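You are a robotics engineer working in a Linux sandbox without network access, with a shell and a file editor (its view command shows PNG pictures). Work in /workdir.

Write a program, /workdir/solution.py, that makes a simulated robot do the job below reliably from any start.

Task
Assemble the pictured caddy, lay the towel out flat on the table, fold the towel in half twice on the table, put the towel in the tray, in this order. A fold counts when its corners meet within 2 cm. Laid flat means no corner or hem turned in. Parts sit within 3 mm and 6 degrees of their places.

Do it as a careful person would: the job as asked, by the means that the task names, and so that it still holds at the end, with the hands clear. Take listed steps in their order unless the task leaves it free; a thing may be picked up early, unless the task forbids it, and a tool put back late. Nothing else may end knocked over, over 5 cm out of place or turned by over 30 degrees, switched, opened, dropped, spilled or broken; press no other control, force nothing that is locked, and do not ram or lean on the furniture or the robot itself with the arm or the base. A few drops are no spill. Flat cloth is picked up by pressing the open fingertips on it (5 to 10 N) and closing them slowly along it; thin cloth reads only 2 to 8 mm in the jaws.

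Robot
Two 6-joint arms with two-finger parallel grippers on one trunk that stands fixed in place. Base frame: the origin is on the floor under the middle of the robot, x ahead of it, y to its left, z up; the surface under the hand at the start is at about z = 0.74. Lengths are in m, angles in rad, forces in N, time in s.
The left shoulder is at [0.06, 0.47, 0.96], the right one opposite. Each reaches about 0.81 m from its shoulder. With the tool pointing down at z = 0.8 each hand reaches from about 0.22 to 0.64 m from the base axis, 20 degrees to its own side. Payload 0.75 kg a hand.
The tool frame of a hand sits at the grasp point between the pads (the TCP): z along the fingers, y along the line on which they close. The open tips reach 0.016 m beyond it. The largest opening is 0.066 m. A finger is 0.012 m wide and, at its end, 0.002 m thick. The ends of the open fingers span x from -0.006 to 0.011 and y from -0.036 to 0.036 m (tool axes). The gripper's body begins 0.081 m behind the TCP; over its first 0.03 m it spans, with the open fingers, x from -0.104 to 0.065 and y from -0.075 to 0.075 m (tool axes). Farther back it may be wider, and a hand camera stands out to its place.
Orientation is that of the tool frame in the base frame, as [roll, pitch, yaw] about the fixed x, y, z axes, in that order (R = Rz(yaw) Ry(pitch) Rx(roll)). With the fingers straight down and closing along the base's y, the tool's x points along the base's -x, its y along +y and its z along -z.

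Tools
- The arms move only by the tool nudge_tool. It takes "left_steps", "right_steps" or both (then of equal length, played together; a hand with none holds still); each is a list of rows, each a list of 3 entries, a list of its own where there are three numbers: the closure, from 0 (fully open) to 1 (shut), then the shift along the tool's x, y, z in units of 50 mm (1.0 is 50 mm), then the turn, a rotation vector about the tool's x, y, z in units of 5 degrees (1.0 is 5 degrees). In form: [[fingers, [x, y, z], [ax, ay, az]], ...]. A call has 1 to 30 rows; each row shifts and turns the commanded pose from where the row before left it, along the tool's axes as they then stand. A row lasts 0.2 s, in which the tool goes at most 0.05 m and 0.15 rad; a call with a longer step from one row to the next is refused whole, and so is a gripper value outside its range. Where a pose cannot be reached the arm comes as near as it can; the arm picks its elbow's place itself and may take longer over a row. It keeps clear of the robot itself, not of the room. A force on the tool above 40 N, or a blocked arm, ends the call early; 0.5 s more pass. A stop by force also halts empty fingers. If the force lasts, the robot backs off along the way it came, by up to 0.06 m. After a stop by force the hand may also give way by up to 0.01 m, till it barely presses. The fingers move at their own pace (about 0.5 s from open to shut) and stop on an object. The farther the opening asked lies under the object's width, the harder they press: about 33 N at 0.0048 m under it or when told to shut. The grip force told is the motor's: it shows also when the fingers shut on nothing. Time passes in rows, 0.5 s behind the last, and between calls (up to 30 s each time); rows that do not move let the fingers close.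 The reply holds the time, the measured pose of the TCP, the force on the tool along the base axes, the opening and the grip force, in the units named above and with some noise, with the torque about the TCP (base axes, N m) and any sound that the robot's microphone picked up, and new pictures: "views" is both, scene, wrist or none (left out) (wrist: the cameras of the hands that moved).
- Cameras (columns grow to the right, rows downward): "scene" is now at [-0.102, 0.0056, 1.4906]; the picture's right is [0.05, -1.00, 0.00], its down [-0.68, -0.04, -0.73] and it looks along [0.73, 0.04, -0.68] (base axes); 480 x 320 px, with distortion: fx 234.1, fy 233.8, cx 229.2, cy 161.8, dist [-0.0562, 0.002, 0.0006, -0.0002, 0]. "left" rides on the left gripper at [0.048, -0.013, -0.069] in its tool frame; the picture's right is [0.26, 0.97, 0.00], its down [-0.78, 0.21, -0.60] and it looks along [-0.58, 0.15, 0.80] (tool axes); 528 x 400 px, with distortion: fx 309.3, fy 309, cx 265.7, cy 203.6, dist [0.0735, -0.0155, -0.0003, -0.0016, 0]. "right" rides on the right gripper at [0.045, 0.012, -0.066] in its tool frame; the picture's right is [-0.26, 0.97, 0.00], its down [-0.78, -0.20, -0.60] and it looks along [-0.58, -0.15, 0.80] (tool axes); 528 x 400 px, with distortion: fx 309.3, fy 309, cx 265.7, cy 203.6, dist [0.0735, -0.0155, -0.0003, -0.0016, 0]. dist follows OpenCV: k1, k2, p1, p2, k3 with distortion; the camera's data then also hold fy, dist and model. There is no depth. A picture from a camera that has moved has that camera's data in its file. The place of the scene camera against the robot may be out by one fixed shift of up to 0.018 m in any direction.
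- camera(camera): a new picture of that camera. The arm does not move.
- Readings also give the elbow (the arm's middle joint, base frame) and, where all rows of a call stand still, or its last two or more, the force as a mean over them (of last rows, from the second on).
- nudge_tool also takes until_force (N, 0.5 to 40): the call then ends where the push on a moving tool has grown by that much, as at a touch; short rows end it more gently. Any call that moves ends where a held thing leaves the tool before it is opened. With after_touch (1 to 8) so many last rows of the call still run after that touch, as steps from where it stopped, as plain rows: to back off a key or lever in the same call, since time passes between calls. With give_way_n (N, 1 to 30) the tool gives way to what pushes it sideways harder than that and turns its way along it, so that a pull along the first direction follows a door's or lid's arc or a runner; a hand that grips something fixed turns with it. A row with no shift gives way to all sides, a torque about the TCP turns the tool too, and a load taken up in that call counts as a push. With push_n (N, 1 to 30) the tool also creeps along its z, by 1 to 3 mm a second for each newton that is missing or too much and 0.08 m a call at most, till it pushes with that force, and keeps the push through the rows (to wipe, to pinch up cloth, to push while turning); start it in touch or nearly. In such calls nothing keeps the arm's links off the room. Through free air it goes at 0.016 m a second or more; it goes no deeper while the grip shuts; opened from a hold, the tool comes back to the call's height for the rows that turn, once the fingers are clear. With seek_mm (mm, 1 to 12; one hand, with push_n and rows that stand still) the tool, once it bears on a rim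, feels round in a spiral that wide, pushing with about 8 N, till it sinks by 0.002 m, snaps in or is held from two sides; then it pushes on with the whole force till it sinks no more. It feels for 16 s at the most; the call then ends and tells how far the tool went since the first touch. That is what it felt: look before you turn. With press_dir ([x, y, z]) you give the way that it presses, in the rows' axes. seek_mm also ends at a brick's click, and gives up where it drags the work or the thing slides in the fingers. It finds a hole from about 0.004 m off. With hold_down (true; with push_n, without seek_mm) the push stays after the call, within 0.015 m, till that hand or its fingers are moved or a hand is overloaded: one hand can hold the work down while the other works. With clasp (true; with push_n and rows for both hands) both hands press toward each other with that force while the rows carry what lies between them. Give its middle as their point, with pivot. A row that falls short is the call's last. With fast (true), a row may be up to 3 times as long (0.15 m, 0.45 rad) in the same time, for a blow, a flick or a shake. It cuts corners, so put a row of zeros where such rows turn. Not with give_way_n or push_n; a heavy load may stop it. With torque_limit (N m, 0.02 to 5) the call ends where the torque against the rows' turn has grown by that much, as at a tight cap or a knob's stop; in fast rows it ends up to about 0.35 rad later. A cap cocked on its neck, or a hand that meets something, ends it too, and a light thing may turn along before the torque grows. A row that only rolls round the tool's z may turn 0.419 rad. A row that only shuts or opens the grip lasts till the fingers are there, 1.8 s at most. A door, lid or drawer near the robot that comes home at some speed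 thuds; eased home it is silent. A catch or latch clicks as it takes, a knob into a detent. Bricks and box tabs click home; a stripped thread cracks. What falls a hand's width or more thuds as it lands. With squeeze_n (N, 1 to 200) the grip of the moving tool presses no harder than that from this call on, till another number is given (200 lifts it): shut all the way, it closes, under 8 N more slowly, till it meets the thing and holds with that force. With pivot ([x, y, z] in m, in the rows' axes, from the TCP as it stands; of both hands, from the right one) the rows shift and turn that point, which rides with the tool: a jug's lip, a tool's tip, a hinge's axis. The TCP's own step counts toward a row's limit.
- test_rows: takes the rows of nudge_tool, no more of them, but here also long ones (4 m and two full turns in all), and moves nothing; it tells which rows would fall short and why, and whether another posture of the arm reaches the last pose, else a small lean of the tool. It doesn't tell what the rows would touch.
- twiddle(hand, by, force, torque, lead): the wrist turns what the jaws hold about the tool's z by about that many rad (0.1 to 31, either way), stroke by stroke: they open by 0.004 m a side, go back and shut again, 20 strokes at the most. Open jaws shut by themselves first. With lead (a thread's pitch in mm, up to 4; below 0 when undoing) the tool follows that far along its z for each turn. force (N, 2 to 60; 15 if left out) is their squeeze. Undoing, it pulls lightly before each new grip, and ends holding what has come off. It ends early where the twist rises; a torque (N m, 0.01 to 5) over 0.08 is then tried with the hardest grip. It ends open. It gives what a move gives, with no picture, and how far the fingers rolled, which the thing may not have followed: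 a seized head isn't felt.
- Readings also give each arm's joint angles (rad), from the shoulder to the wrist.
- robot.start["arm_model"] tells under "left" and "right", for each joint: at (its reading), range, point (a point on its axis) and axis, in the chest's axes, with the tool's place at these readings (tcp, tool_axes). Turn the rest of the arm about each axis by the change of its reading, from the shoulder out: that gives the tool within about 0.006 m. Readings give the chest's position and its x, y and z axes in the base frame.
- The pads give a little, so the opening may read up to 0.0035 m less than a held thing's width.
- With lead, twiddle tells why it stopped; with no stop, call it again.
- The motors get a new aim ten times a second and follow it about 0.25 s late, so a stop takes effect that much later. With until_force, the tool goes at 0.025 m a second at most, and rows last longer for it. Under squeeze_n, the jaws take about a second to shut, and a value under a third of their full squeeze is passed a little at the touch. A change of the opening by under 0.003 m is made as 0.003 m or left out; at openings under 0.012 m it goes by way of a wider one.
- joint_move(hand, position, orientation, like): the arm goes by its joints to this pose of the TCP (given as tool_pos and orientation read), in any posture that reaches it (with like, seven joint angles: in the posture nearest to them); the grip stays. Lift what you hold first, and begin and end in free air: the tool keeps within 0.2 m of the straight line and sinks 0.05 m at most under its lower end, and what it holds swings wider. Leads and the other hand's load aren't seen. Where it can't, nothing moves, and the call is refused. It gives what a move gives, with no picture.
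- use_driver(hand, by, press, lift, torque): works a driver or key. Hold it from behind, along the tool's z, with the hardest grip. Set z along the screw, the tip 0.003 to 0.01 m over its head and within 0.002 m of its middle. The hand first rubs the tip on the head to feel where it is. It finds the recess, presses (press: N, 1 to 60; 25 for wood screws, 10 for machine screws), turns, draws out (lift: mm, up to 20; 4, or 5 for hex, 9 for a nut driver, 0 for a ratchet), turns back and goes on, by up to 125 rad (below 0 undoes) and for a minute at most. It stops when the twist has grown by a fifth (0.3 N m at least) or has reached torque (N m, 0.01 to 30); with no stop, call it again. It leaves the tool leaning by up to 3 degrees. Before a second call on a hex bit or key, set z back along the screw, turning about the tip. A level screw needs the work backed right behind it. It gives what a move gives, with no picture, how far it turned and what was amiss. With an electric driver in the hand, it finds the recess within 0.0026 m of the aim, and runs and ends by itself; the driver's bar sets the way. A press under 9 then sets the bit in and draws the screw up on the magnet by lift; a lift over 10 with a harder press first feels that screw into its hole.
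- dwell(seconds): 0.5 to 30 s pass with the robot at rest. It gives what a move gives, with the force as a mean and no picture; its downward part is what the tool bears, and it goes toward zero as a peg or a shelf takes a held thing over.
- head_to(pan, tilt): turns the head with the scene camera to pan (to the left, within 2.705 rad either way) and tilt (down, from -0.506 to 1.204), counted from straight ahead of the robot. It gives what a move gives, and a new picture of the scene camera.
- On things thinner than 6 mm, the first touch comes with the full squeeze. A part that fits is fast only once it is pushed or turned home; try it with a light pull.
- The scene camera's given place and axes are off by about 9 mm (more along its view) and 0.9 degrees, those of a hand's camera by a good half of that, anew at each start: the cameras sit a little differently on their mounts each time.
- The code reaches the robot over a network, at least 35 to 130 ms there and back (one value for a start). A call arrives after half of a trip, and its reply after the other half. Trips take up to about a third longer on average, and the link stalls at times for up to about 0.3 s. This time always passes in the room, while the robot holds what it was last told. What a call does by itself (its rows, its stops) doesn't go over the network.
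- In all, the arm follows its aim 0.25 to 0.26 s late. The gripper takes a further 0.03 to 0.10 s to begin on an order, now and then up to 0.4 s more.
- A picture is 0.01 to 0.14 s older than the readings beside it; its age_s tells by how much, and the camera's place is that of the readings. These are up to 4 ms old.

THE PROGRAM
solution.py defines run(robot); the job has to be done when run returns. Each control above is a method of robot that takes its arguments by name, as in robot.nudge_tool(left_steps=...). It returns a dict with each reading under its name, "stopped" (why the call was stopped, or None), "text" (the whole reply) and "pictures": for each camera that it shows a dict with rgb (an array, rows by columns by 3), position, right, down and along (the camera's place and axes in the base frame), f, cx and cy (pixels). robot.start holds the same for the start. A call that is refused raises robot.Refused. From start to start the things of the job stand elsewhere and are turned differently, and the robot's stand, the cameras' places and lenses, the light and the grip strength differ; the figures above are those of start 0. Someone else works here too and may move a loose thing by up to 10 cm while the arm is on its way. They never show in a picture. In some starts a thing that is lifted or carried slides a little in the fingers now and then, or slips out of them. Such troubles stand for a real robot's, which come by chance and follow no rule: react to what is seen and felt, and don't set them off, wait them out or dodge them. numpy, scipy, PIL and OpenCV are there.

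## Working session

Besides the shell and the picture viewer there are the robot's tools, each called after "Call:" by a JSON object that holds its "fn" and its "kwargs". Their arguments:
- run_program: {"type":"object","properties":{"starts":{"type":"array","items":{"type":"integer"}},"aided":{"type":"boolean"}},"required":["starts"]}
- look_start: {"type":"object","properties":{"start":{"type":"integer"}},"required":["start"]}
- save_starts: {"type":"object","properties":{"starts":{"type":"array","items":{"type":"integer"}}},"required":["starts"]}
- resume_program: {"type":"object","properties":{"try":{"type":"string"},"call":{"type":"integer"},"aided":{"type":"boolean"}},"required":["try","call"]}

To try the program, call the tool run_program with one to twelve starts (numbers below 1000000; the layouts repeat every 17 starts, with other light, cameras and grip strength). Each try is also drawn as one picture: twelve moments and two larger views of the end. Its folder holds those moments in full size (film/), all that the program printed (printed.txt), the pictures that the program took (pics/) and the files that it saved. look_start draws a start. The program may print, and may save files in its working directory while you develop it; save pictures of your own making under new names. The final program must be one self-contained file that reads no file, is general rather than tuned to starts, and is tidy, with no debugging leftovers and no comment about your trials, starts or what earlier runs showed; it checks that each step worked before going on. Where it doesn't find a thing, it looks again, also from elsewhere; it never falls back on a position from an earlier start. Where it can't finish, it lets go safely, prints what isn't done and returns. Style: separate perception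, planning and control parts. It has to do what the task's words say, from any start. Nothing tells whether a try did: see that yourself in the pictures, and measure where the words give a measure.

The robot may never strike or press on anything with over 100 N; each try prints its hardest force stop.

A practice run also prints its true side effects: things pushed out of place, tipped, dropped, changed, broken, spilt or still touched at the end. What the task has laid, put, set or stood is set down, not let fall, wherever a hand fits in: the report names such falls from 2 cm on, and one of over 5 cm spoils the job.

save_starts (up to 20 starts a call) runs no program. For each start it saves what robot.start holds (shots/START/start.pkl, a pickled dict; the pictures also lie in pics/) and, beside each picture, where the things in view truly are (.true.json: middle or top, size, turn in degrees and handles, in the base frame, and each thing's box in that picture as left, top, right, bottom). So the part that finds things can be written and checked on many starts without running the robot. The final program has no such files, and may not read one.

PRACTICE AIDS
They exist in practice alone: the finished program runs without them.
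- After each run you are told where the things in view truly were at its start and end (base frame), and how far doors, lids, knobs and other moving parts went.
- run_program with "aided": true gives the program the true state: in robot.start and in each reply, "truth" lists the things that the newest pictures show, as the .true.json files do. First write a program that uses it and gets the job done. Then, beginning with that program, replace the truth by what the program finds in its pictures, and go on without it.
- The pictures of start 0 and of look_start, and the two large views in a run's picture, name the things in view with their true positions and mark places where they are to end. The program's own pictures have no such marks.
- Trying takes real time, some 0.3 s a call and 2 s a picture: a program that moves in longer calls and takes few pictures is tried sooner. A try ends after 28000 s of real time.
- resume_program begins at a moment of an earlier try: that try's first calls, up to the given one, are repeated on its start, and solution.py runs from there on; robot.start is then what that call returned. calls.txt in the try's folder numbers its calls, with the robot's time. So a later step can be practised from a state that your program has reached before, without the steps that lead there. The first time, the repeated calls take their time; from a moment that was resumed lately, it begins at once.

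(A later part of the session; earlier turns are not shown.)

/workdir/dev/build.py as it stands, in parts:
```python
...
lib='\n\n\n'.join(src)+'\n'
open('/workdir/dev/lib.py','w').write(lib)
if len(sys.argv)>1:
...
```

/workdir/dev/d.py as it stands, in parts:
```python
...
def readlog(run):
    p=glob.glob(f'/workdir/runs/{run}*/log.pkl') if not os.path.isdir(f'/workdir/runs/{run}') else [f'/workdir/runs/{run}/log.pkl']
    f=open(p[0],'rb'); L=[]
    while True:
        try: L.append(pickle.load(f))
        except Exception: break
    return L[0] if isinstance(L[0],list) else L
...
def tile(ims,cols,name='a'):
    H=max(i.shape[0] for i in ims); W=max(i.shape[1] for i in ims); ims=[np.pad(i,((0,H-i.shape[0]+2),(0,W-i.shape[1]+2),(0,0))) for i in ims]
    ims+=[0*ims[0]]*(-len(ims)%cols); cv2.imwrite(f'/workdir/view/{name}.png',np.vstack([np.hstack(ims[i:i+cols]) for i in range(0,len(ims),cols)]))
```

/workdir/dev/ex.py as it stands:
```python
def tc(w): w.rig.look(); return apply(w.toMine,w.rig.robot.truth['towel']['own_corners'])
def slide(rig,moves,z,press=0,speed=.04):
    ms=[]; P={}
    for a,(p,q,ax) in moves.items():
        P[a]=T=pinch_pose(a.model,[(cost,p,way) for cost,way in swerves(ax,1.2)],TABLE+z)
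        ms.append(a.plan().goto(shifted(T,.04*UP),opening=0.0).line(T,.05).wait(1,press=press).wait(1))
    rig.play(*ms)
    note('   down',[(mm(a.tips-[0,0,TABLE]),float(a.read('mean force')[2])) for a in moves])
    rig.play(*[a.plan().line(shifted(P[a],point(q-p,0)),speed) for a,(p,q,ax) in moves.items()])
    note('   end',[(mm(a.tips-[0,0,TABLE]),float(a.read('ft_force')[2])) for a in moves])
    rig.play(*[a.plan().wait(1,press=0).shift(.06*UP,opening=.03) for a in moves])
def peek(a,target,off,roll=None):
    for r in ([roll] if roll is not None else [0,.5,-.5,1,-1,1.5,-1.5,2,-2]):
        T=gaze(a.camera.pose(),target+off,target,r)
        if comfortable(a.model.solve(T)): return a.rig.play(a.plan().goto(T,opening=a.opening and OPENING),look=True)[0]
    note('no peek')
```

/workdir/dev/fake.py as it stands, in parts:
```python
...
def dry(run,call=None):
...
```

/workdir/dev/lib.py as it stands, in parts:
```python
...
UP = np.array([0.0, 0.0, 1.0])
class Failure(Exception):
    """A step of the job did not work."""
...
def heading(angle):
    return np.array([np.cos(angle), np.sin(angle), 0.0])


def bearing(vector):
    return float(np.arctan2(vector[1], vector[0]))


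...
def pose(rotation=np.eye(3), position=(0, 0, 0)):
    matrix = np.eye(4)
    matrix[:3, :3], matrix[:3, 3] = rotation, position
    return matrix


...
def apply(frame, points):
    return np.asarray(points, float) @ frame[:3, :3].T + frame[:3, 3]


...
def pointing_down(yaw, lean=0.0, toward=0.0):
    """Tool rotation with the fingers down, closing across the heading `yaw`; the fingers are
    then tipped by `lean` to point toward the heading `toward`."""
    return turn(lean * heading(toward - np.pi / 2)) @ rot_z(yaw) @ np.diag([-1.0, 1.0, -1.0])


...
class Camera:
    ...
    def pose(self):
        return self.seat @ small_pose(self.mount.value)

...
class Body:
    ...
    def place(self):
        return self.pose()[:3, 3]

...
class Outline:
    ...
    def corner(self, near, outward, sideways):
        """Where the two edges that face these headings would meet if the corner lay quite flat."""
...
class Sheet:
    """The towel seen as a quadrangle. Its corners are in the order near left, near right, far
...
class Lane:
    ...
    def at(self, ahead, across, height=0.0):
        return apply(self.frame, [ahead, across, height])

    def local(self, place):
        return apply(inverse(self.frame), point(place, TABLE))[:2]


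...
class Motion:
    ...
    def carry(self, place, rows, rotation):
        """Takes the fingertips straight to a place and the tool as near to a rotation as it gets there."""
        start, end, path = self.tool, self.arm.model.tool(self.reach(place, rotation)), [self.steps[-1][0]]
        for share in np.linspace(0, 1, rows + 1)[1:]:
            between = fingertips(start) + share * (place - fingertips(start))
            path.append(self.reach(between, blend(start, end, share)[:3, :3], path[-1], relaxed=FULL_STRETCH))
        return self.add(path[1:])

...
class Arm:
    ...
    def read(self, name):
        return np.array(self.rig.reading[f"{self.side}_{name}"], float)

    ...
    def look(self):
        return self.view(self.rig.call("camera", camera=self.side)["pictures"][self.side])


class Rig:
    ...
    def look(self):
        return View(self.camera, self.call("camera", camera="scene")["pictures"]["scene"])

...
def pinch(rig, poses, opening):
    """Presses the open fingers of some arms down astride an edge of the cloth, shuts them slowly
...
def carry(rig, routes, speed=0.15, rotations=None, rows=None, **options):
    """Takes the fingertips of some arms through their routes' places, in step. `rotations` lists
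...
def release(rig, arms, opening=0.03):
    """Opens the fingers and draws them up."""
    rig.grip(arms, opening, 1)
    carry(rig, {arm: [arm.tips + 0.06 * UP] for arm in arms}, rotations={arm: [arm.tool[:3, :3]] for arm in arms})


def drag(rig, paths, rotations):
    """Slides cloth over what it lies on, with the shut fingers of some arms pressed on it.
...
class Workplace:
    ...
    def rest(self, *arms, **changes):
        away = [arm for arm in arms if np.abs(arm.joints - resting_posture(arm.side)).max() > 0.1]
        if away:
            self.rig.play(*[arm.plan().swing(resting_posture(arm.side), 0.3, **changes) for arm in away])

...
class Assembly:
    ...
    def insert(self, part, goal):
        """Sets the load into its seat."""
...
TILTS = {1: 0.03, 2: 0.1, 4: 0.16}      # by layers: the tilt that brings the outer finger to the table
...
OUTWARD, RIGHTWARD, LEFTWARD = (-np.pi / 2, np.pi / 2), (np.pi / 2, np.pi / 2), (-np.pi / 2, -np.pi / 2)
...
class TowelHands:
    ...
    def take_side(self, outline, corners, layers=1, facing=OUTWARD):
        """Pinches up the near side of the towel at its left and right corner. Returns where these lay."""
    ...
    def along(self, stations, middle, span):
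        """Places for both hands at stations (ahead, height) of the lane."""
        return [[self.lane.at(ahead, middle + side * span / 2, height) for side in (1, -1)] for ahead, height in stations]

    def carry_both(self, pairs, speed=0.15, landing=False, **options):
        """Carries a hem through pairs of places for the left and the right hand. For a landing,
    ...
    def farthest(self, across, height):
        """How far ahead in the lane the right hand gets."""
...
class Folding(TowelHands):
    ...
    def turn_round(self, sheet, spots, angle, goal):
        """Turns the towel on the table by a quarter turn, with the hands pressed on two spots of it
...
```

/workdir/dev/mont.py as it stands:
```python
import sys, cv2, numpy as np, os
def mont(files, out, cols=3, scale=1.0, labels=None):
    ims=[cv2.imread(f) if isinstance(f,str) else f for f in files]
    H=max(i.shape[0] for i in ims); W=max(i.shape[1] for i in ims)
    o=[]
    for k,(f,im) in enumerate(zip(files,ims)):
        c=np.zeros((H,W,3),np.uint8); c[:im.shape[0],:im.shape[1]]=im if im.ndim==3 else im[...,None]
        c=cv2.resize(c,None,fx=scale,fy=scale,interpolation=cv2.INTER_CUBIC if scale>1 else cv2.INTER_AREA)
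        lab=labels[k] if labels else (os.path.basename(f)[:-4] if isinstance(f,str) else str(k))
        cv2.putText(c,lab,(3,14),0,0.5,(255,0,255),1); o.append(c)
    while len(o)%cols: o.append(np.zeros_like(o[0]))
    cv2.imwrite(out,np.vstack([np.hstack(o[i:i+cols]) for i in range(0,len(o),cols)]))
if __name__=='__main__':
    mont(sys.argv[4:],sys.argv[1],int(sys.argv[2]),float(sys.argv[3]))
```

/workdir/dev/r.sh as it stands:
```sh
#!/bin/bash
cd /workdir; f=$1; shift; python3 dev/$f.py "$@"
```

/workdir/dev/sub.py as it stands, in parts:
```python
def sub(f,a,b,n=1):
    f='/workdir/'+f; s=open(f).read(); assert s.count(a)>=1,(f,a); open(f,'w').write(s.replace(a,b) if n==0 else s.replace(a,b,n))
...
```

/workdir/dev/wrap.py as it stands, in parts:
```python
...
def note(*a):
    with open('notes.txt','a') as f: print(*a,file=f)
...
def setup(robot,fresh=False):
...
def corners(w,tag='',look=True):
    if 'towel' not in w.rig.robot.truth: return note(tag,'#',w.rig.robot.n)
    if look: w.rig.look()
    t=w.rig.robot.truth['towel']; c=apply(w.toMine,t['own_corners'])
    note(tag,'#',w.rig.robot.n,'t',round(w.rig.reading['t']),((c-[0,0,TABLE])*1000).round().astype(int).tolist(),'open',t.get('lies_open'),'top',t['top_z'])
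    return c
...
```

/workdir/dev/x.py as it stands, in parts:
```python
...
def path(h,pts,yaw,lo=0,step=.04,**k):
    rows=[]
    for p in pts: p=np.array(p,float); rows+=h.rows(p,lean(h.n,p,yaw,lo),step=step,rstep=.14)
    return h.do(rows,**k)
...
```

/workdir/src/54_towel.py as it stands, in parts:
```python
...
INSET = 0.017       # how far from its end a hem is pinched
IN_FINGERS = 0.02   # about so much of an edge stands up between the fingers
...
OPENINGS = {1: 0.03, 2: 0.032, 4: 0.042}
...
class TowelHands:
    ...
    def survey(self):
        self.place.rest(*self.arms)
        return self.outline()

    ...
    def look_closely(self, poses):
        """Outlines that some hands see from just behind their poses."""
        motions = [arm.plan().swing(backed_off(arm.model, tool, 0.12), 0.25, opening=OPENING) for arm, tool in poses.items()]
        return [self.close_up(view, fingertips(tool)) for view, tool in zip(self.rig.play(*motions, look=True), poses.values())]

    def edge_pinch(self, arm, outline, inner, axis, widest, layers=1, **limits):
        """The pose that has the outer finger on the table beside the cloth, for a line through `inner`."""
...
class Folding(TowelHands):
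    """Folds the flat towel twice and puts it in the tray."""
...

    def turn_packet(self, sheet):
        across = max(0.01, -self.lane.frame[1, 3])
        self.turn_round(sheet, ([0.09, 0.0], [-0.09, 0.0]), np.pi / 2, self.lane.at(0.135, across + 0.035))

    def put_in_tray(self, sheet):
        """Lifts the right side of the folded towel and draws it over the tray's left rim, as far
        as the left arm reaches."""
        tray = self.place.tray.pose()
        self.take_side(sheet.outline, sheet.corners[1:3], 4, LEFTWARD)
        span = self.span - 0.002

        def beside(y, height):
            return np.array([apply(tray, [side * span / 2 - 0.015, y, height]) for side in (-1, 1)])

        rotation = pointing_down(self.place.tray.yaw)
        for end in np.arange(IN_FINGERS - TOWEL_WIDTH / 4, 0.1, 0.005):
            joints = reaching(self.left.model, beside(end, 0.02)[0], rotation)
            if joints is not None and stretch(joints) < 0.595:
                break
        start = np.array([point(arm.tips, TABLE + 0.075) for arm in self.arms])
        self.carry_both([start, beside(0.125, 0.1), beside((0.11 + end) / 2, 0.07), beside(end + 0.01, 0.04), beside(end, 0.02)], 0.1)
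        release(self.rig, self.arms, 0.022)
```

View /workdir/view/a.png

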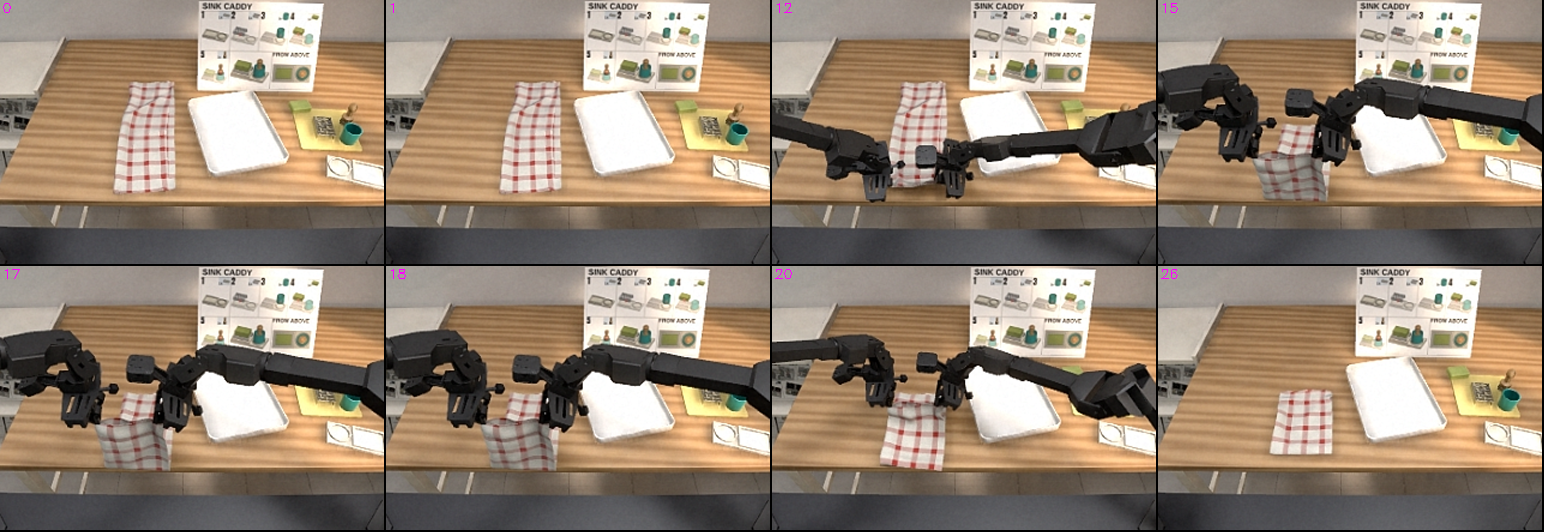

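```bash
cd /workdir; ls dev/cache_old | tr '\n' ' '; ls dev/cache | tr '\n' ' '; cp dev/cache_old/h1.pkl* dev/cache_old/h8.pkl* dev/cache/; cat dev/sub.py dev/build.py; tail -5 runs/032_start1/calls.txt
python3 - <<'E'
import sys; sys.path.insert(0,'/workdir/dev')
s=open('/workdir/src/54_towel.py').read()
i=s.index('    def turn_packet')
s=s[:i]+'''    def put_in_tray(self, sheet):
        """Lifts the folded towel by the middle of its closed side and draws it over the tray's near rim."""
        arm, tray, outline = self.right, self.place.tray.pose(), sheet.outline
        inner = sheet.corners[:2].mean(0) + INSET * heading(sheet.yaw)[:2]
        for _ in range(3):
            outline, = self.look_closely({arm: self.edge_pinch(arm, outline, inner, sheet.yaw, 0.15, 4, like=np.pi / 2)})
            pinch(self.rig, {arm: self.edge_pinch(arm, outline, inner, sheet.yaw, 0.15, 4, like=np.pi / 2)}, OPENINGS[4])
            if arm.holds:
                break
        else:
            raise Failure("the folded towel could not be pinched up")
        hang, end = sheet.sides[1] - IN_FINGERS, sheet.sides[1] / 2 - IN_FINGERS
        lift = [arm.tips + ahead * heading(sheet.yaw) + height * UP for ahead, height in ((0.04, 0.1), (0.1, hang + 0.06))]
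        carry(self.rig, {arm: lift}, 0.12)
        self.rig.look()
        stations = (-0.2, hang + 0.06), (-0.2, hang + 0.015), (-0.08, hang - 0.02), (end - 0.05, 0.1), (end - 0.01, 0.045), (end, 0.012)
        rotation = pointing_down(self.place.tray.yaw + np.pi / 2)
        for x, height in stations:
            carry(self.rig, {arm: [apply(tray, [x, 0, height])]}, 0.12, {arm: [rotation]})
            self.rig.look()
        release(self.rig, [arm])
'''
open('/workdir/src/54_towel.py','w').write(s)
E
cat > dev/exp/w5.py <<'E'
@guarded
def run(robot):
    rig,w=setup(robot); F=Folding(w)
    sheet=Sheet(F.survey()); note('tray yaw',w.tray.yaw)
    F.put_in_tray(sheet); 
    peek(rig.right,w.tray.place,np.array([-.12,-.05,.3]))
    w.rest(rig.left,rig.right); corners(w,'tray')
E
python3 dev/build.py w5
```

```text
h0.pkl h0.pkll h1.pkl h11.pkl h11.pkll h12.pkl h12.pkll h13.pkl h13.pkll h14.pkl h14.pkll h16.pkl h16.pkll h2.pkl h2.pkll h3.pkl h3.pkll h4.pkl h4.pkll h5.pkl h6.pkl h6.pkll h7.pkl h7.pkll h8.pkl h9.pkl h9.pkll 0.pkl 1.pkl 10.pkl 11.pkl 13.pkl 2.pkl 3.pkl 4.pkl 5.pkl 6.pkl 7.pkl 8.pkl 9.pkl h0.pkl h0.pkll h10.pkl h10.pkll h11.pkl h11.pkll h15.pkl h15.pkll h2.pkl h2.pkll h3.pkl h3.pkll h7.pkl h7.pkll h9.pkl h9.pkll parts0.pkl parts11.pkl parts12.pkl parts13.pkl parts14.pkl parts16.pkl parts2.pkl parts3.pkl parts4.pkl parts6.pkl parts7.pkl parts9.pkl self.pkl start_0.pkl start_1.pkl start_10.pkl start_11.pkl start_12.pkl start_13.pkl start_14.pkl start_15.pkl start_16.pkl start_2.pkl start_3.pkl start_4.pkl start_5.pkl start_6.pkl start_7.pkl start_8.pkl start_9.pkl def sub(f,a,b,n=1):
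    f='/workdir/'+f; s=open(f).read(); assert s.count(a)>=1,(f,a); open(f,'w').write(s.replace(a,b) if n==0 else s.replace(a,b,n))
def cut(f,a,b,new):
    "replaces from the start of a up to (not including) b; b=None: to the end"
    f='/workdir/'+f; s=open(f).read(); i=s.index(a); j=len(s) if b is None else s.index(b,i+1); open(f,'w').write(s[:i]+new+s[j:])
# build.py final  -> solution.py from src/ ; build.py NAME -> library + dev/exp/NAME.py (dev wrapper)
import sys,glob
src=[open(f).read().strip('\n') for f in sorted(glob.glob('/workdir/src/*.py'))]
lib='\n\n\n'.join(src)+'\n'
open('/workdir/dev/lib.py','w').write(lib)
if len(sys.argv)>1:
    if sys.argv[1]=='final': open('/workdir/solution.py','w').write(lib)
    else:
        open('/workdir/solution.py','w').write(lib+'\n\n'+open('/workdir/dev/wrap.py').read()+'\n'+open('/workdir/dev/tw.py').read()+'\n'+open('/workdir/dev/ex.py').read()+'\n'+open('/workdir/dev/cw.py').read()+'\n'+open(f'/workdir/dev/exp/{sys.argv[1]}.py').read())
183 461.6 s nudge_tool
184 463.2 s nudge_tool
185 469.8 s nudge_tool
186 471.0 s nudge_tool
187 471.0 s camera
```

Call:
{"fn": "resume_program", "kwargs": {"try": "032_start1", "call": 187, "aided": true}}

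```text
start 1: the program ran to its end; ended at 522 s after 31 calls; force stops 0; side effects: none; picture: runs/038_start1/film.png
truly, at the start (base frame, m): sink caddy middle [0.382, -0.482, 0.751], turned 73.0 degrees; soap grid middle [0.548, -0.432, 0.758], turned -6.0 degrees; brush cup middle [0.506, -0.5, 0.773], turned -93.0 degrees; olive soap middle [0.642, -0.377, 0.76], turned 99.0 degrees; pot brush middle [0.578, -0.516, 0.79], turned 177.0 degrees; towel middle [0.515, 0.301, 0.762], its own corners [[0.542, 0.238, 0.745], [0.424, 0.237, 0.741], [0.56, 0.283, 0.781], [0.676, 0.394, 0.741]], 25% lying open; table top [0.695, -0.36, 0.74], turned 90.0 degrees; towel tray top [0.542, -0.145, 0.744], turned -77.0 degrees; tray middle [0.542, -0.145, 0.754], turned -77.0 degrees; yellow soap board middle [0.556, -0.445, 0.744], turned -93.0 degrees
truly, at the end (base frame, m): sink caddy middle [0.382, -0.482, 0.751], turned 73.0 degrees; soap grid middle [0.548, -0.432, 0.758], turned -6.0 degrees; brush cup middle [0.506, -0.5, 0.773], turned -93.0 degrees; olive soap middle [0.642, -0.377, 0.76], turned 99.0 degrees; pot brush middle [0.578, -0.516, 0.79], turned 177.0 degrees; towel middle [0.513, -0.145, 0.76], its own corners [[0.473, -0.209, 0.75], [0.444, -0.113, 0.751], [0.366, -0.055, 0.772], [0.436, -0.242, 0.754]], 25% lying open; table top [0.695, -0.36, 0.74], turned 90.0 degrees
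```

```bash
cd /workdir; cat runs/038_start1/notes.txt | cut -c1-260; dev/r.sh t16 038_start1 0 300 1.2 4; cp view/a.png view/b.png; python3 - <<'E'
import sys; sys.path.insert(0,'/workdir/dev')
from d import *
L=readlog('038_start1')
ims=[np.ascontiguousarray(r['pictures']['right']['rgb'][...,::-1]) for n,k,r in L if 'right' in r.get('pictures',{})]
tile(ims,3)
E
```

```text
survey # 2 t 471 [[563, 49, 8], [571, 67, 11], [556, 45, 7], [564, 49, 1]] open 0.25 top 0.768
  sheet [177, 240, 170, 237] yaw 1 flaw 6 blunt [4, 4, 6, 5] ang [99, 90, 95, 96] area 0.27
tray yaw 0.22203254961488178
  pinch # 12 r at [344, 129] axis -179 lean 27 w 0.002 corner 2 [204, -81, -6] [] moved [-1, -16]
tray # 31 t 522 [[471, -208, 10], [443, -112, 11], [365, -53, 32], [434, -241, 14]] open 0.25 top 0.796
wall 154 cpu 2
```

View /workdir/view/b.png

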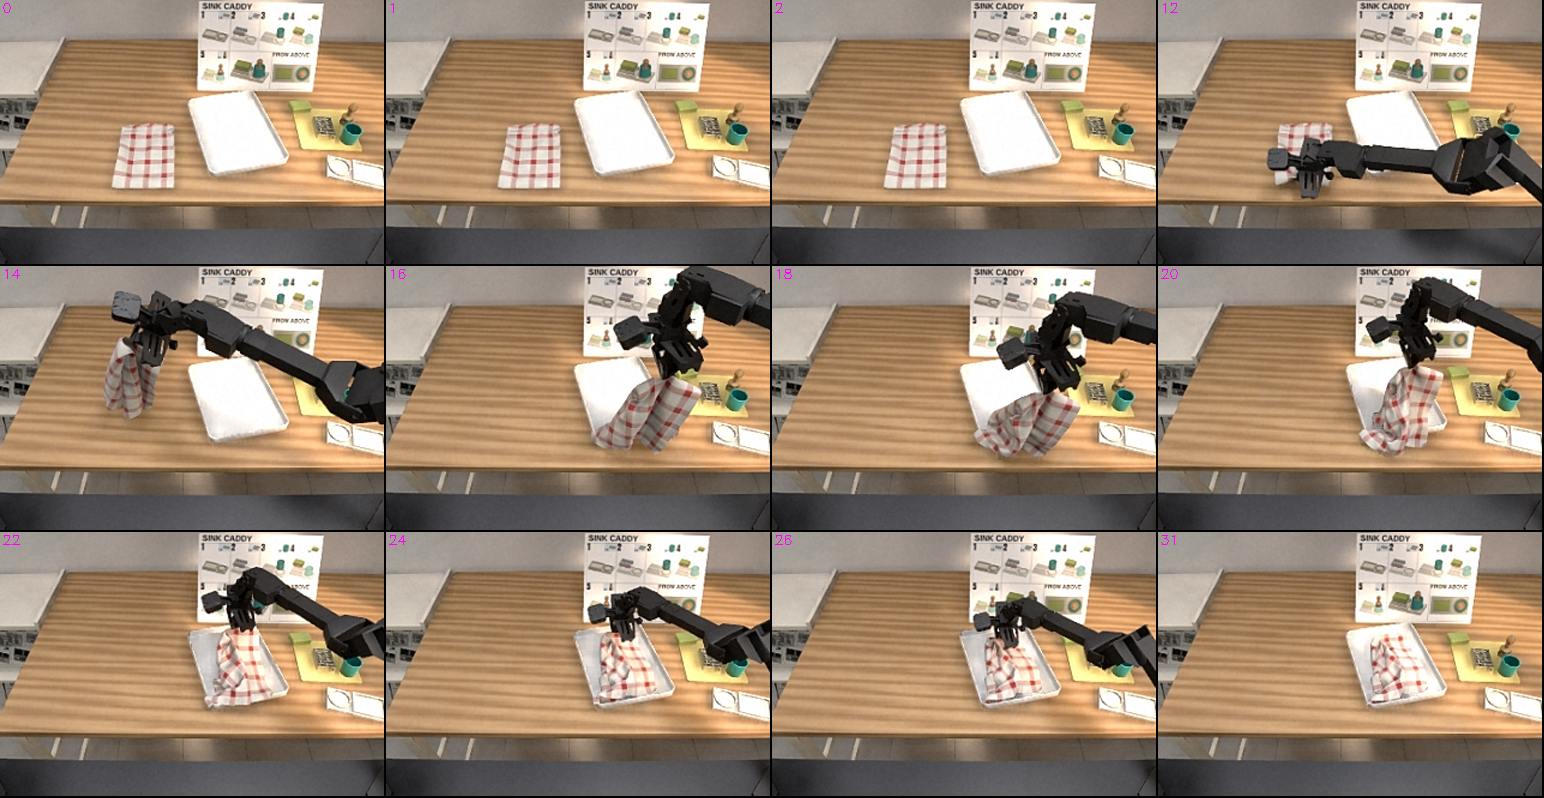

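```bash
cd /workdir
cat > dev/exp/w5.py <<'E'
TILTS[4]=.08; OPENINGS[4]=.05
@guarded
def run(robot):
    rig,w=setup(robot); F=Folding(w); tray=w.tray.pose(); L,R=F.arms
    sheet=Sheet(F.survey())
    F.take_side(sheet.outline,sheet.corners[:2],4,RIGHTWARD)
    span=F.span-.002; hang=sheet.sides[1]-.03; a0,mid=F.lane.local((L.tips+R.tips)/2)
    F.carry_both(F.along([(a0+.03,.09)],mid,span),.1); corners(w,'low')
    F.carry_both(F.along([(a0+.1,hang+.05)],mid,span),.12); corners(w,'hang')
    def over(x,h): return np.array([apply(tray,[x,s*span/2,h]) for s in (1,-1)])
    F.carry_both([over(-.2,hang+.05)],.12); corners(w,'front')
    e=-.03
    F.carry_both([over(-.19,hang+.025),over(e-.06,hang-.03),over(e-.01,.08)],.1); corners(w,'drape')
    F.carry_both([over(e,.025)],.1); corners(w,'down')
    release(rig,F.arms); w.rest(L,R); corners(w,'free')
    path=[apply(tray,[x,0,.012]) for x in np.linspace(e-.03,.06,14)]
    drag(rig,{R:path},{R:pointing_down(1.3)})
    peek(rig.right,w.tray.place,np.array([-.12,-.05,.3]))
    w.rest(rig.left,rig.right); corners(w,'tray'); note(rig.robot.truth['tray']['centre'])
E
python3 dev/build.py w5
```

```text
(no output)
```

Call:
{"fn": "resume_program", "kwargs": {"try": "032_start1", "call": 187, "aided": true}}

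```text
start 1: the program ran to its end; ended at 545 s after 38 calls; force stops 0; side effects: none; picture: runs/039_start1/film.png
truly, at the start (base frame, m): sink caddy middle [0.382, -0.482, 0.751], turned 73.0 degrees; soap grid middle [0.548, -0.432, 0.758], turned -6.0 degrees; brush cup middle [0.506, -0.5, 0.773], turned -93.0 degrees; olive soap middle [0.642, -0.377, 0.76], turned 99.0 degrees; pot brush middle [0.578, -0.516, 0.79], turned 177.0 degrees; towel middle [0.515, 0.301, 0.762], its own corners [[0.542, 0.238, 0.745], [0.424, 0.237, 0.741], [0.56, 0.283, 0.781], [0.676, 0.394, 0.741]], 25% lying open; table top [0.695, -0.36, 0.74], turned 90.0 degrees; towel tray top [0.542, -0.145, 0.744], turned -77.0 degrees; tray middle [0.542, -0.145, 0.754], turned -77.0 degrees; yellow soap board middle [0.556, -0.445, 0.744], turned -93.0 degrees
truly, at the end (base frame, m): sink caddy middle [0.382, -0.482, 0.751], turned 73.0 degrees; soap grid middle [0.548, -0.432, 0.758], turned -6.0 degrees; brush cup middle [0.506, -0.5, 0.773], turned -93.0 degrees; olive soap middle [0.642, -0.377, 0.76], turned 99.0 degrees; pot brush middle [0.578, -0.516, 0.79], turned 177.0 degrees; towel middle [0.493, -0.143, 0.757], its own corners [[0.407, -0.23, 0.763], [0.383, -0.173, 0.77], [0.36, -0.172, 0.772], [0.45, -0.249, 0.753]], 26% lying open; table top [0.695, -0.36, 0.74], turned 90.0 degrees; towel tray top [0.542, -0.145, 0.744], turned -77.0 degrees
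```

```bash
cd /workdir; cat runs/039_start1/notes.txt | cut -c1-260; dev/r.sh t16 039_start1 3 300 1.2 4
```

```text
survey # 2 t 471 [[563, 49, 8], [571, 67, 11], [556, 45, 7], [564, 49, 1]] open 0.25 top 0.768
  sheet [177, 237, 171, 237] yaw 0 flaw 7 blunt [4, 4, 5, 6] ang [98, 88, 96, 93] area 0.27
  pinch # 12 l at [348, 200] axis -180 lean 5 w 0.0023 corner 1 [197, -146, -1] [] moved [-2, -22]
  pinch # 12 r at [348, 56] axis -180 lean 30 w 0.0101 corner 2 [188, -21, -6] [] moved [-4, -18]
low # 14 t 493 [[553, 38, 7], [565, 56, 13], [550, 36, 5], [559, 39, 1]] open 0.2 top 0.852
hang # 16 t 496 [[475, 47, 62], [501, 162, 12], [460, 156, 2], [466, 56, 43]] open 0.08 top 1.019
front # 18 t 500 [[360, -254, 62], [365, -172, 22], [311, -159, 13], [326, -250, 45]] open 0.08 top 1.025
drape # 20 t 505 [[402, -227, 30], [377, -162, 24], [329, -151, 1], [365, -245, 9]] open 0.19 top 0.852
down # 22 t 507 [[402, -227, 30], [376, -161, 26], [330, -147, 1], [364, -244, 9]] open 0.21 top 0.801
free # 27 t 518 [[402, -227, 30], [376, -161, 26], [330, -147, 1], [364, -244, 9]] open 0.22 top 0.801
tray # 38 t 545 [[405, -228, 23], [382, -171, 30], [359, -170, 32], [448, -248, 13]] open 0.26 top 0.805
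[0.542, -0.145, 0.754]
wall 250 cpu 2
```

View /workdir/view/a.png

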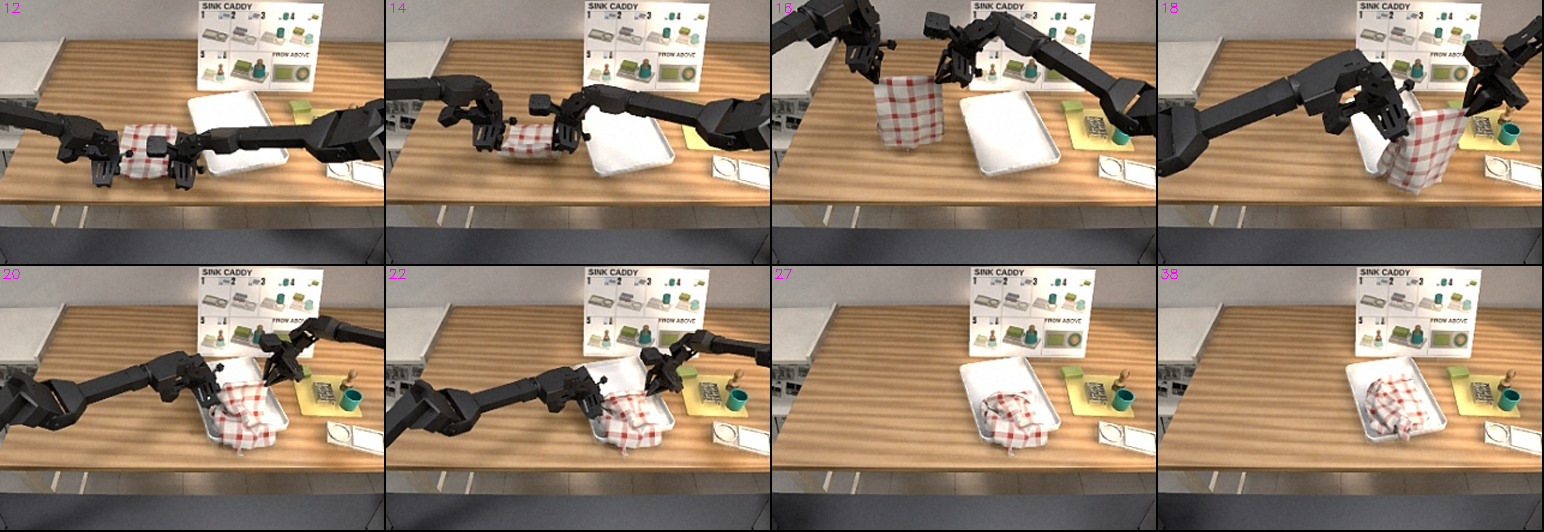

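```bash
cd /workdir
cat > dev/exp/w5.py <<'E'
TILTS[4]=.1; OPENINGS[4]=.045
def far_side(F,sheet):
    L,R=F.arms; yaw=sheet.yaw; corners={L:sheet.corners[3],R:sheet.corners[2]}; outlines=dict.fromkeys(F.arms,sheet.outline); inward={L:yaw-np.pi/2,R:yaw+np.pi/2}; F.facing=RIGHTWARD
    def grasp(arm):
        inner=corners[arm]+(-.02*heading(yaw)+(.02 if arm is L else .025)*heading(inward[arm]))[:2]
        return F.edge_pinch(arm,outlines[arm],inner,yaw+np.pi,.9,4,like=yaw+np.pi/2,least_lean=.55 if arm is R else -.75)
    outlines.update(zip(F.arms,F.look_closely({a:grasp(a) for a in F.arms})))
    for a in F.arms: corners[a]=outlines[a].corner(corners[a],yaw,inward[a]+np.pi)
    pinch(F.rig,{a:grasp(a) for a in F.arms},OPENINGS[4])
@guarded
def run(robot):
    rig,w=setup(robot); F=Folding(w); tray=w.tray.pose(); L,R=F.arms
    sheet=Sheet(F.survey())
    far_side(F,sheet)
    span=F.span-.002; hang=sheet.sides[1]-.03; a0,mid=F.lane.local((L.tips+R.tips)/2)
    F.carry_both(F.along([(a0-.04,.09)],mid,span),.1); corners(w,'low')
    F.carry_both(F.along([(a0-.14,hang+.05)],mid,span),.12); corners(w,'hang')
    def over(x,h): return np.array([apply(tray,[x,.015+s*span/2,h]) for s in (1,-1)])
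    far=-.02; h=hang+.05
    F.carry_both([over(far-.17,h)],.15); corners(w,'front')
    F.carry_both([over(far-.17,h),over(far,h),over(far,h-.05),over(far-.02,.11),over(-.07,.06)],rows=(4,2,1,1,2),fast=True); corners(w,'flung')
    F.carry_both([over(-.1,.03),over(-.11,.015)],.1); corners(w,'down')
    release(rig,F.arms); w.rest(L,R); corners(w,'free')
    peek(rig.right,w.tray.place,np.array([-.12,-.05,.3]))
    w.rest(rig.left,rig.right); note(rig.robot.truth['tray']['centre'])
E
python3 dev/build.py w5
```

```text
(no output)
```

Call:
{"fn": "resume_program", "kwargs": {"try": "032_start1", "call": 187, "aided": true}}

```text
start 1: the program ran to its end; ended at 472 s after 2 calls; force stops 0; side effects: none; picture: runs/040_start1/film.png
truly, at the start (base frame, m): sink caddy middle [0.382, -0.482, 0.751], turned 73.0 degrees; soap grid middle [0.548, -0.432, 0.758], turned -6.0 degrees; brush cup middle [0.506, -0.5, 0.773], turned -93.0 degrees; olive soap middle [0.642, -0.377, 0.76], turned 99.0 degrees; pot brush middle [0.578, -0.516, 0.79], turned 177.0 degrees; towel middle [0.515, 0.301, 0.762], its own corners [[0.542, 0.238, 0.745], [0.424, 0.237, 0.741], [0.56, 0.283, 0.781], [0.676, 0.394, 0.741]], 25% lying open; table top [0.695, -0.36, 0.74], turned 90.0 degrees; towel tray top [0.542, -0.145, 0.744], turned -77.0 degrees; tray middle [0.542, -0.145, 0.754], turned -77.0 degrees; yellow soap board middle [0.556, -0.445, 0.744], turned -93.0 degrees
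truly, at the end (base frame, m): sink caddy middle [0.382, -0.482, 0.751], turned 73.0 degrees; soap grid middle [0.548, -0.432, 0.758], turned -6.0 degrees; brush cup middle [0.506, -0.5, 0.773], turned -93.0 degrees; olive soap middle [0.642, -0.377, 0.76], turned 99.0 degrees; pot brush middle [0.578, -0.516, 0.79], turned 177.0 degrees; towel middle [0.453, 0.126, 0.744], its own corners [[0.564, 0.048, 0.748], [0.571, 0.066, 0.751], [0.557, 0.044, 0.747], [0.565, 0.048, 0.741]], 25% lying open; table top [0.695, -0.36, 0.74], turned 90.0 degrees; towel tray top [0.542, -0.145, 0.744], turned -77.0 degrees
EXC Failure('a place on the towel is out of reach')
```

```bash
cd /workdir; cat runs/040_start1/notes.txt | cut -c1-260; dev/r.sh t16 040_start1 3 300 1.2 4
```

```text
survey # 2 t 471 [[563, 49, 8], [571, 67, 11], [556, 45, 7], [564, 49, 1]] open 0.25 top 0.768
  sheet [177, 236, 172, 240] yaw 0 flaw 7 blunt [4, 4, 6, 6] ang [98, 88, 95, 94] area 0.27
Traceback (most recent call last):
  File "solution.py", line 2491, in run
    try: fn(Log(robot))
         ~~^^^^^^^^^^^^
  File "solution.py", line 2607, in run
    far_side(F,sheet)
    ~~~~~~~~^^^^^^^^^
  File "solution.py", line 2600, in far_side
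    outlines.update(zip(F.arms,F.look_closely({a:grasp(a) for a in F.arms})))
                                                 ~~~~~^^^
  File "solution.py", line 2599, in grasp
    return F.edge_pinch(arm,outlines[arm],inner,yaw+np.pi,.9,4,like=yaw+np.pi/2,least_lean=.55 if arm is R else -.75)
           ~~~~~~~~~~~~^^^^^^^^^^^^^^^^^^^^^^^^^^^^^^^^^^^^^^^^^^^^^^^^^^^^^^^^^^^^^^^^^^^^^^^^^^^^^^^^^^^^^^^^^^^^^^
  File "solution.py", line 2165, in edge_pinch
    return pinch_pose(arm.model, options, TABLE + 0.0005 * layers, TILTS[layers], OPENINGS[layers] / 2 + 0.008, **limits)
  File "solution.py", line 1214, in pinch_pose
    raise Failure("a place on the towel is out of reach")
<run_path>.Failure: a place on the towel is out of reach

wall 2 cpu 1Traceback (most recent call last):
  File "/workdir/dev/t16.py", line 10, in <module>
    tile(ims,int(sys.argv[5]) if len(sys.argv)>5 else 5)
    ~~~~^^^^^^^^^^^^^^^^^^^^^^^^^^^^^^^^^^^^^^^^^^^^^^^^
  File "/workdir/dev/d.py", line 74, in tile
    H=max(i.shape[0] for i in ims); W=max(i.shape[1] for i in ims); ims=[np.pad(i,((0,H-i.shape[0]+2),(0,W-i.shape[1]+2),(0,0))) for i in ims]
ValueError: max() iterable argument is empty
```

View /workdir/view/a.png

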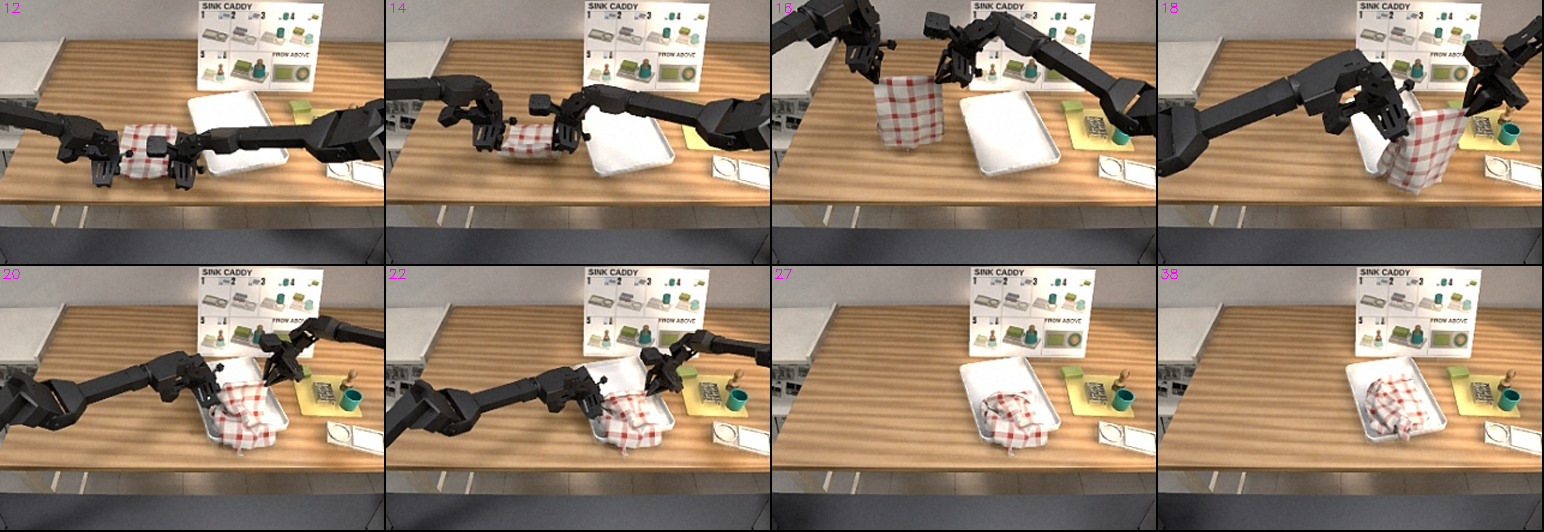

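```bash
cd /workdir; cp -n dev/cache_old/h* dev/cache/; cat > dev/t47.py <<'E'
from fake import *
TILTS[4]=.1; OPENINGS[4]=.045
for n in (0,1,2,3,4,5,8,16):
    rig,w=dry(f'026_start{n}'); F=Folding(w); L,R=F.arms; lane=F.lane
    border = next((across for across in np.arange(0.12, 0.01, -0.01) if F.farthest(across + INSET, 0.007) > 0.255), 0.01)
    out=[]
    for c in (border,0.0):
      for far in np.arange(.3,.1,-.01):
        s=sheet(lane,far-.235,far,c,c+.17)
        try:
            inner=s.corners[2]+(-.02*heading(lane.yaw)+.025*heading(lane.yaw+np.pi/2))[:2]
            T=F.edge_pinch(R,s.outline,inner,lane.yaw+np.pi,.9,4,like=np.pi/2,least_lean=.55); out.append((round(c,2),round(far,2),round(np.degrees(bearing(T[:3,1]))),round(np.degrees(np.arccos(-T[2,2]))))); break
        except Failure: pass
    print(n,'lane',lane.frame[:2,3],round(lane.width,3),'tray',w.tray.place[:2],round(np.degrees(w.tray.yaw)),out)
E
dev/r.sh t47
```

```text
0 lane [0.241 0.012] 0.49 tray [ 0.469 -0.197] -6 [(np.float64(0.08), np.float64(0.24), 141, 38), (0.0, np.float64(0.3), 154, 38)]
1 lane [0.294 0.035] 0.502 tray [ 0.541 -0.144] 13 [(0.01, np.float64(0.25), 141, 38), (0.0, np.float64(0.26), 141, 38)]
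2 lane [ 0.243 -0.004] 0.49 tray [ 0.423 -0.187] 1 [(np.float64(0.09), np.float64(0.24), 142, 38), (0.0, np.float64(0.3), 154, 38)]
3 lane [0.247 0.1  ] 0.488 tray [ 0.471 -0.082] -16 [(0.01, np.float64(0.2), 155, 38), (0.0, np.float64(0.22), 142, 38)]
4 lane [0.245 0.084] 0.499 tray [ 0.43  -0.082] 7 [(0.01, np.float64(0.23), 141, 38), (0.0, np.float64(0.24), 141, 38)]
5 lane [ 0.295 -0.05 ] 0.49 tray [ 0.544 -0.252] -10 [(np.float64(0.11), np.float64(0.26), 142, 49), (0.0, np.float64(0.3), 155, 38)]
8 lane [0.251 0.034] 0.507 tray [ 0.481 -0.138] 10 [(np.float64(0.05), np.float64(0.24), 141, 38), (0.0, np.float64(0.3), 141, 38)]
16 lane [ 0.295 -0.056] 0.49 tray [ 0.497 -0.27 ] -7 [(np.float64(0.11), np.float64(0.26), 141, 46), (0.0, np.float64(0.3), 154, 38)]
```

```bash
cd /workdir; python3 - <<'E'
import sys; sys.path.insert(0,'dev')
from sub import *
sub('dev/exp/w5.py',"    far_side(F,sheet)\n","""    F.turn_round(sheet,([-.05,.06],[-.05,-.06]),0,F.lane.at(.055,.035)); sheet=Sheet(F.survey())
    far_side(F,sheet)
""")
E
python3 dev/build.py w5
```

```text
(no output)
```

Call:
{"fn": "resume_program", "kwargs": {"try": "032_start1", "call": 187, "aided": true}}

```text
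start 1: the program ran to its end; ended at 560 s after 42 calls; force stops 0; side effects: none; picture: runs/041_start1/film.png
truly, at the start (base frame, m): sink caddy middle [0.382, -0.482, 0.751], turned 73.0 degrees; soap grid middle [0.548, -0.432, 0.758], turned -6.0 degrees; brush cup middle [0.506, -0.5, 0.773], turned -93.0 degrees; olive soap middle [0.642, -0.377, 0.76], turned 99.0 degrees; pot brush middle [0.578, -0.516, 0.79], turned 177.0 degrees; towel middle [0.515, 0.301, 0.762], its own corners [[0.542, 0.238, 0.745], [0.424, 0.237, 0.741], [0.56, 0.283, 0.781], [0.676, 0.394, 0.741]], 25% lying open; table top [0.695, -0.36, 0.74], turned 90.0 degrees; towel tray top [0.542, -0.145, 0.744], turned -77.0 degrees; tray middle [0.542, -0.145, 0.754], turned -77.0 degrees; yellow soap board middle [0.556, -0.445, 0.744], turned -93.0 degrees
truly, at the end (base frame, m): sink caddy middle [0.382, -0.482, 0.751], turned 73.0 degrees; soap grid middle [0.548, -0.432, 0.758], turned -6.0 degrees; brush cup middle [0.506, -0.5, 0.773], turned -93.0 degrees; olive soap middle [0.642, -0.377, 0.76], turned 99.0 degrees; pot brush middle [0.578, -0.516, 0.79], turned 177.0 degrees; towel middle [0.494, -0.158, 0.753], its own corners [[0.412, -0.243, 0.776], [0.404, -0.217, 0.765], [0.43, -0.248, 0.767], [0.447, -0.226, 0.769]], 23% lying open; table top [0.695, -0.36, 0.74], turned 90.0 degrees; towel tray top [0.542, -0.145, 0.744], turned -77.0 degrees
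```

```bash
cd /workdir; cat runs/041_start1/notes.txt | cut -c1-260; dev/r.sh t16 041_start1 3 300 1.2 4
```

```text
survey # 2 t 471 [[563, 49, 8], [571, 67, 11], [556, 45, 7], [564, 49, 1]] open 0.25 top 0.768
  sheet [177, 236, 172, 240] yaw 0 flaw 7 blunt [4, 4, 6, 6] ang [98, 88, 95, 94] area 0.27
survey # 16 t 505 [[514, 45, 8], [522, 63, 12], [508, 41, 6], [517, 45, 1]] open 0.26 top 0.762
  sheet [175, 225, 170, 221] yaw 0 flaw 6 blunt [1, 1, 5, 5] ang [91, 86, 97, 97] area 0.25
  pinch # 25 l at [505, 196] axis 180 lean 6 w 0.0043 corner 1 [4, -123, 18] [] moved [-3, 22]
  pinch # 25 r at [505, 68] axis 154 lean 38 w 0.0043 corner 3 [-1, -5, -1] [[-7, -24, 18], [7, 4, 22], [-5, -22, 18]] moved [-1, 24]
low # 27 t 528 [[442, 49, 106], [444, 83, 106], [443, 53, 107], [444, 68, 86]] open 0.18 top 0.856
hang # 29 t 531 [[343, 52, 263], [345, 86, 263], [345, 55, 263], [346, 70, 243]] open 0.06 top 1.011
front # 31 t 534 [[371, -253, 267], [364, -220, 266], [371, -250, 267], [368, -235, 246]] open 0.06 top 1.02
flung # 33 t 538 [[486, -230, 82], [479, -197, 81], [487, -227, 82], [483, -212, 62]] open 0.19 top 0.835
down # 35 t 540 [[449, -237, 39], [442, -205, 36], [449, -234, 39], [446, -219, 18]] open 0.22 top 0.794
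free # 40 t 551 [[410, -241, 36], [402, -215, 25], [428, -247, 27], [445, -225, 29]] open 0.23 top 0.792
[0.542, -0.145, 0.754]
wall 252 cpu 2
```

View /workdir/view/a.png

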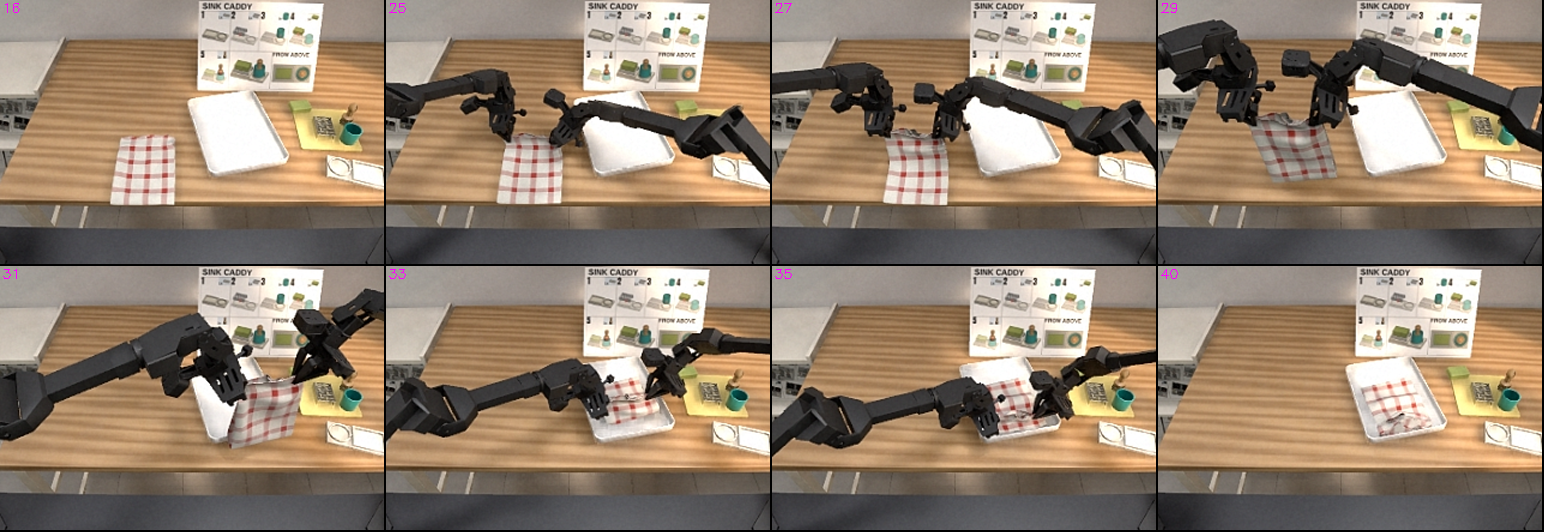

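```bash
cd /workdir; cat > dev/t48.py <<'E'
# t48.py RUN lo hi [cols] [scale]: hand pictures between calls
from d import *
L=readlog(sys.argv[1]); ims=[]; sc=float(sys.argv[5]) if len(sys.argv)>5 else 1
for i in range(int(sys.argv[2]),min(len(L),int(sys.argv[3])+1)):
    for c,p in L[i][2].get('pictures',{}).items():
        if c!='scene':
            im=cv2.resize(np.ascontiguousarray(p['rgb'][...,::-1]),None,fx=sc,fy=sc); cv2.putText(im,f'{i}{c[0]}',(2,14),0,.5,(255,0,255)); ims.append(im)
tile(ims,int(sys.argv[4]) if len(sys.argv)>4 else 3)
E
dev/r.sh t48 041_start1 3 99; ls runs/041_start1/film
```

```text
00_471s.png
01_471s.png
02_471s.png
03_497s.png
04_505s.png
05_526s.png
06_528s.png
07_531s.png
08_534s.png
09_540s.png
10_551s.png
11_560s.png
```

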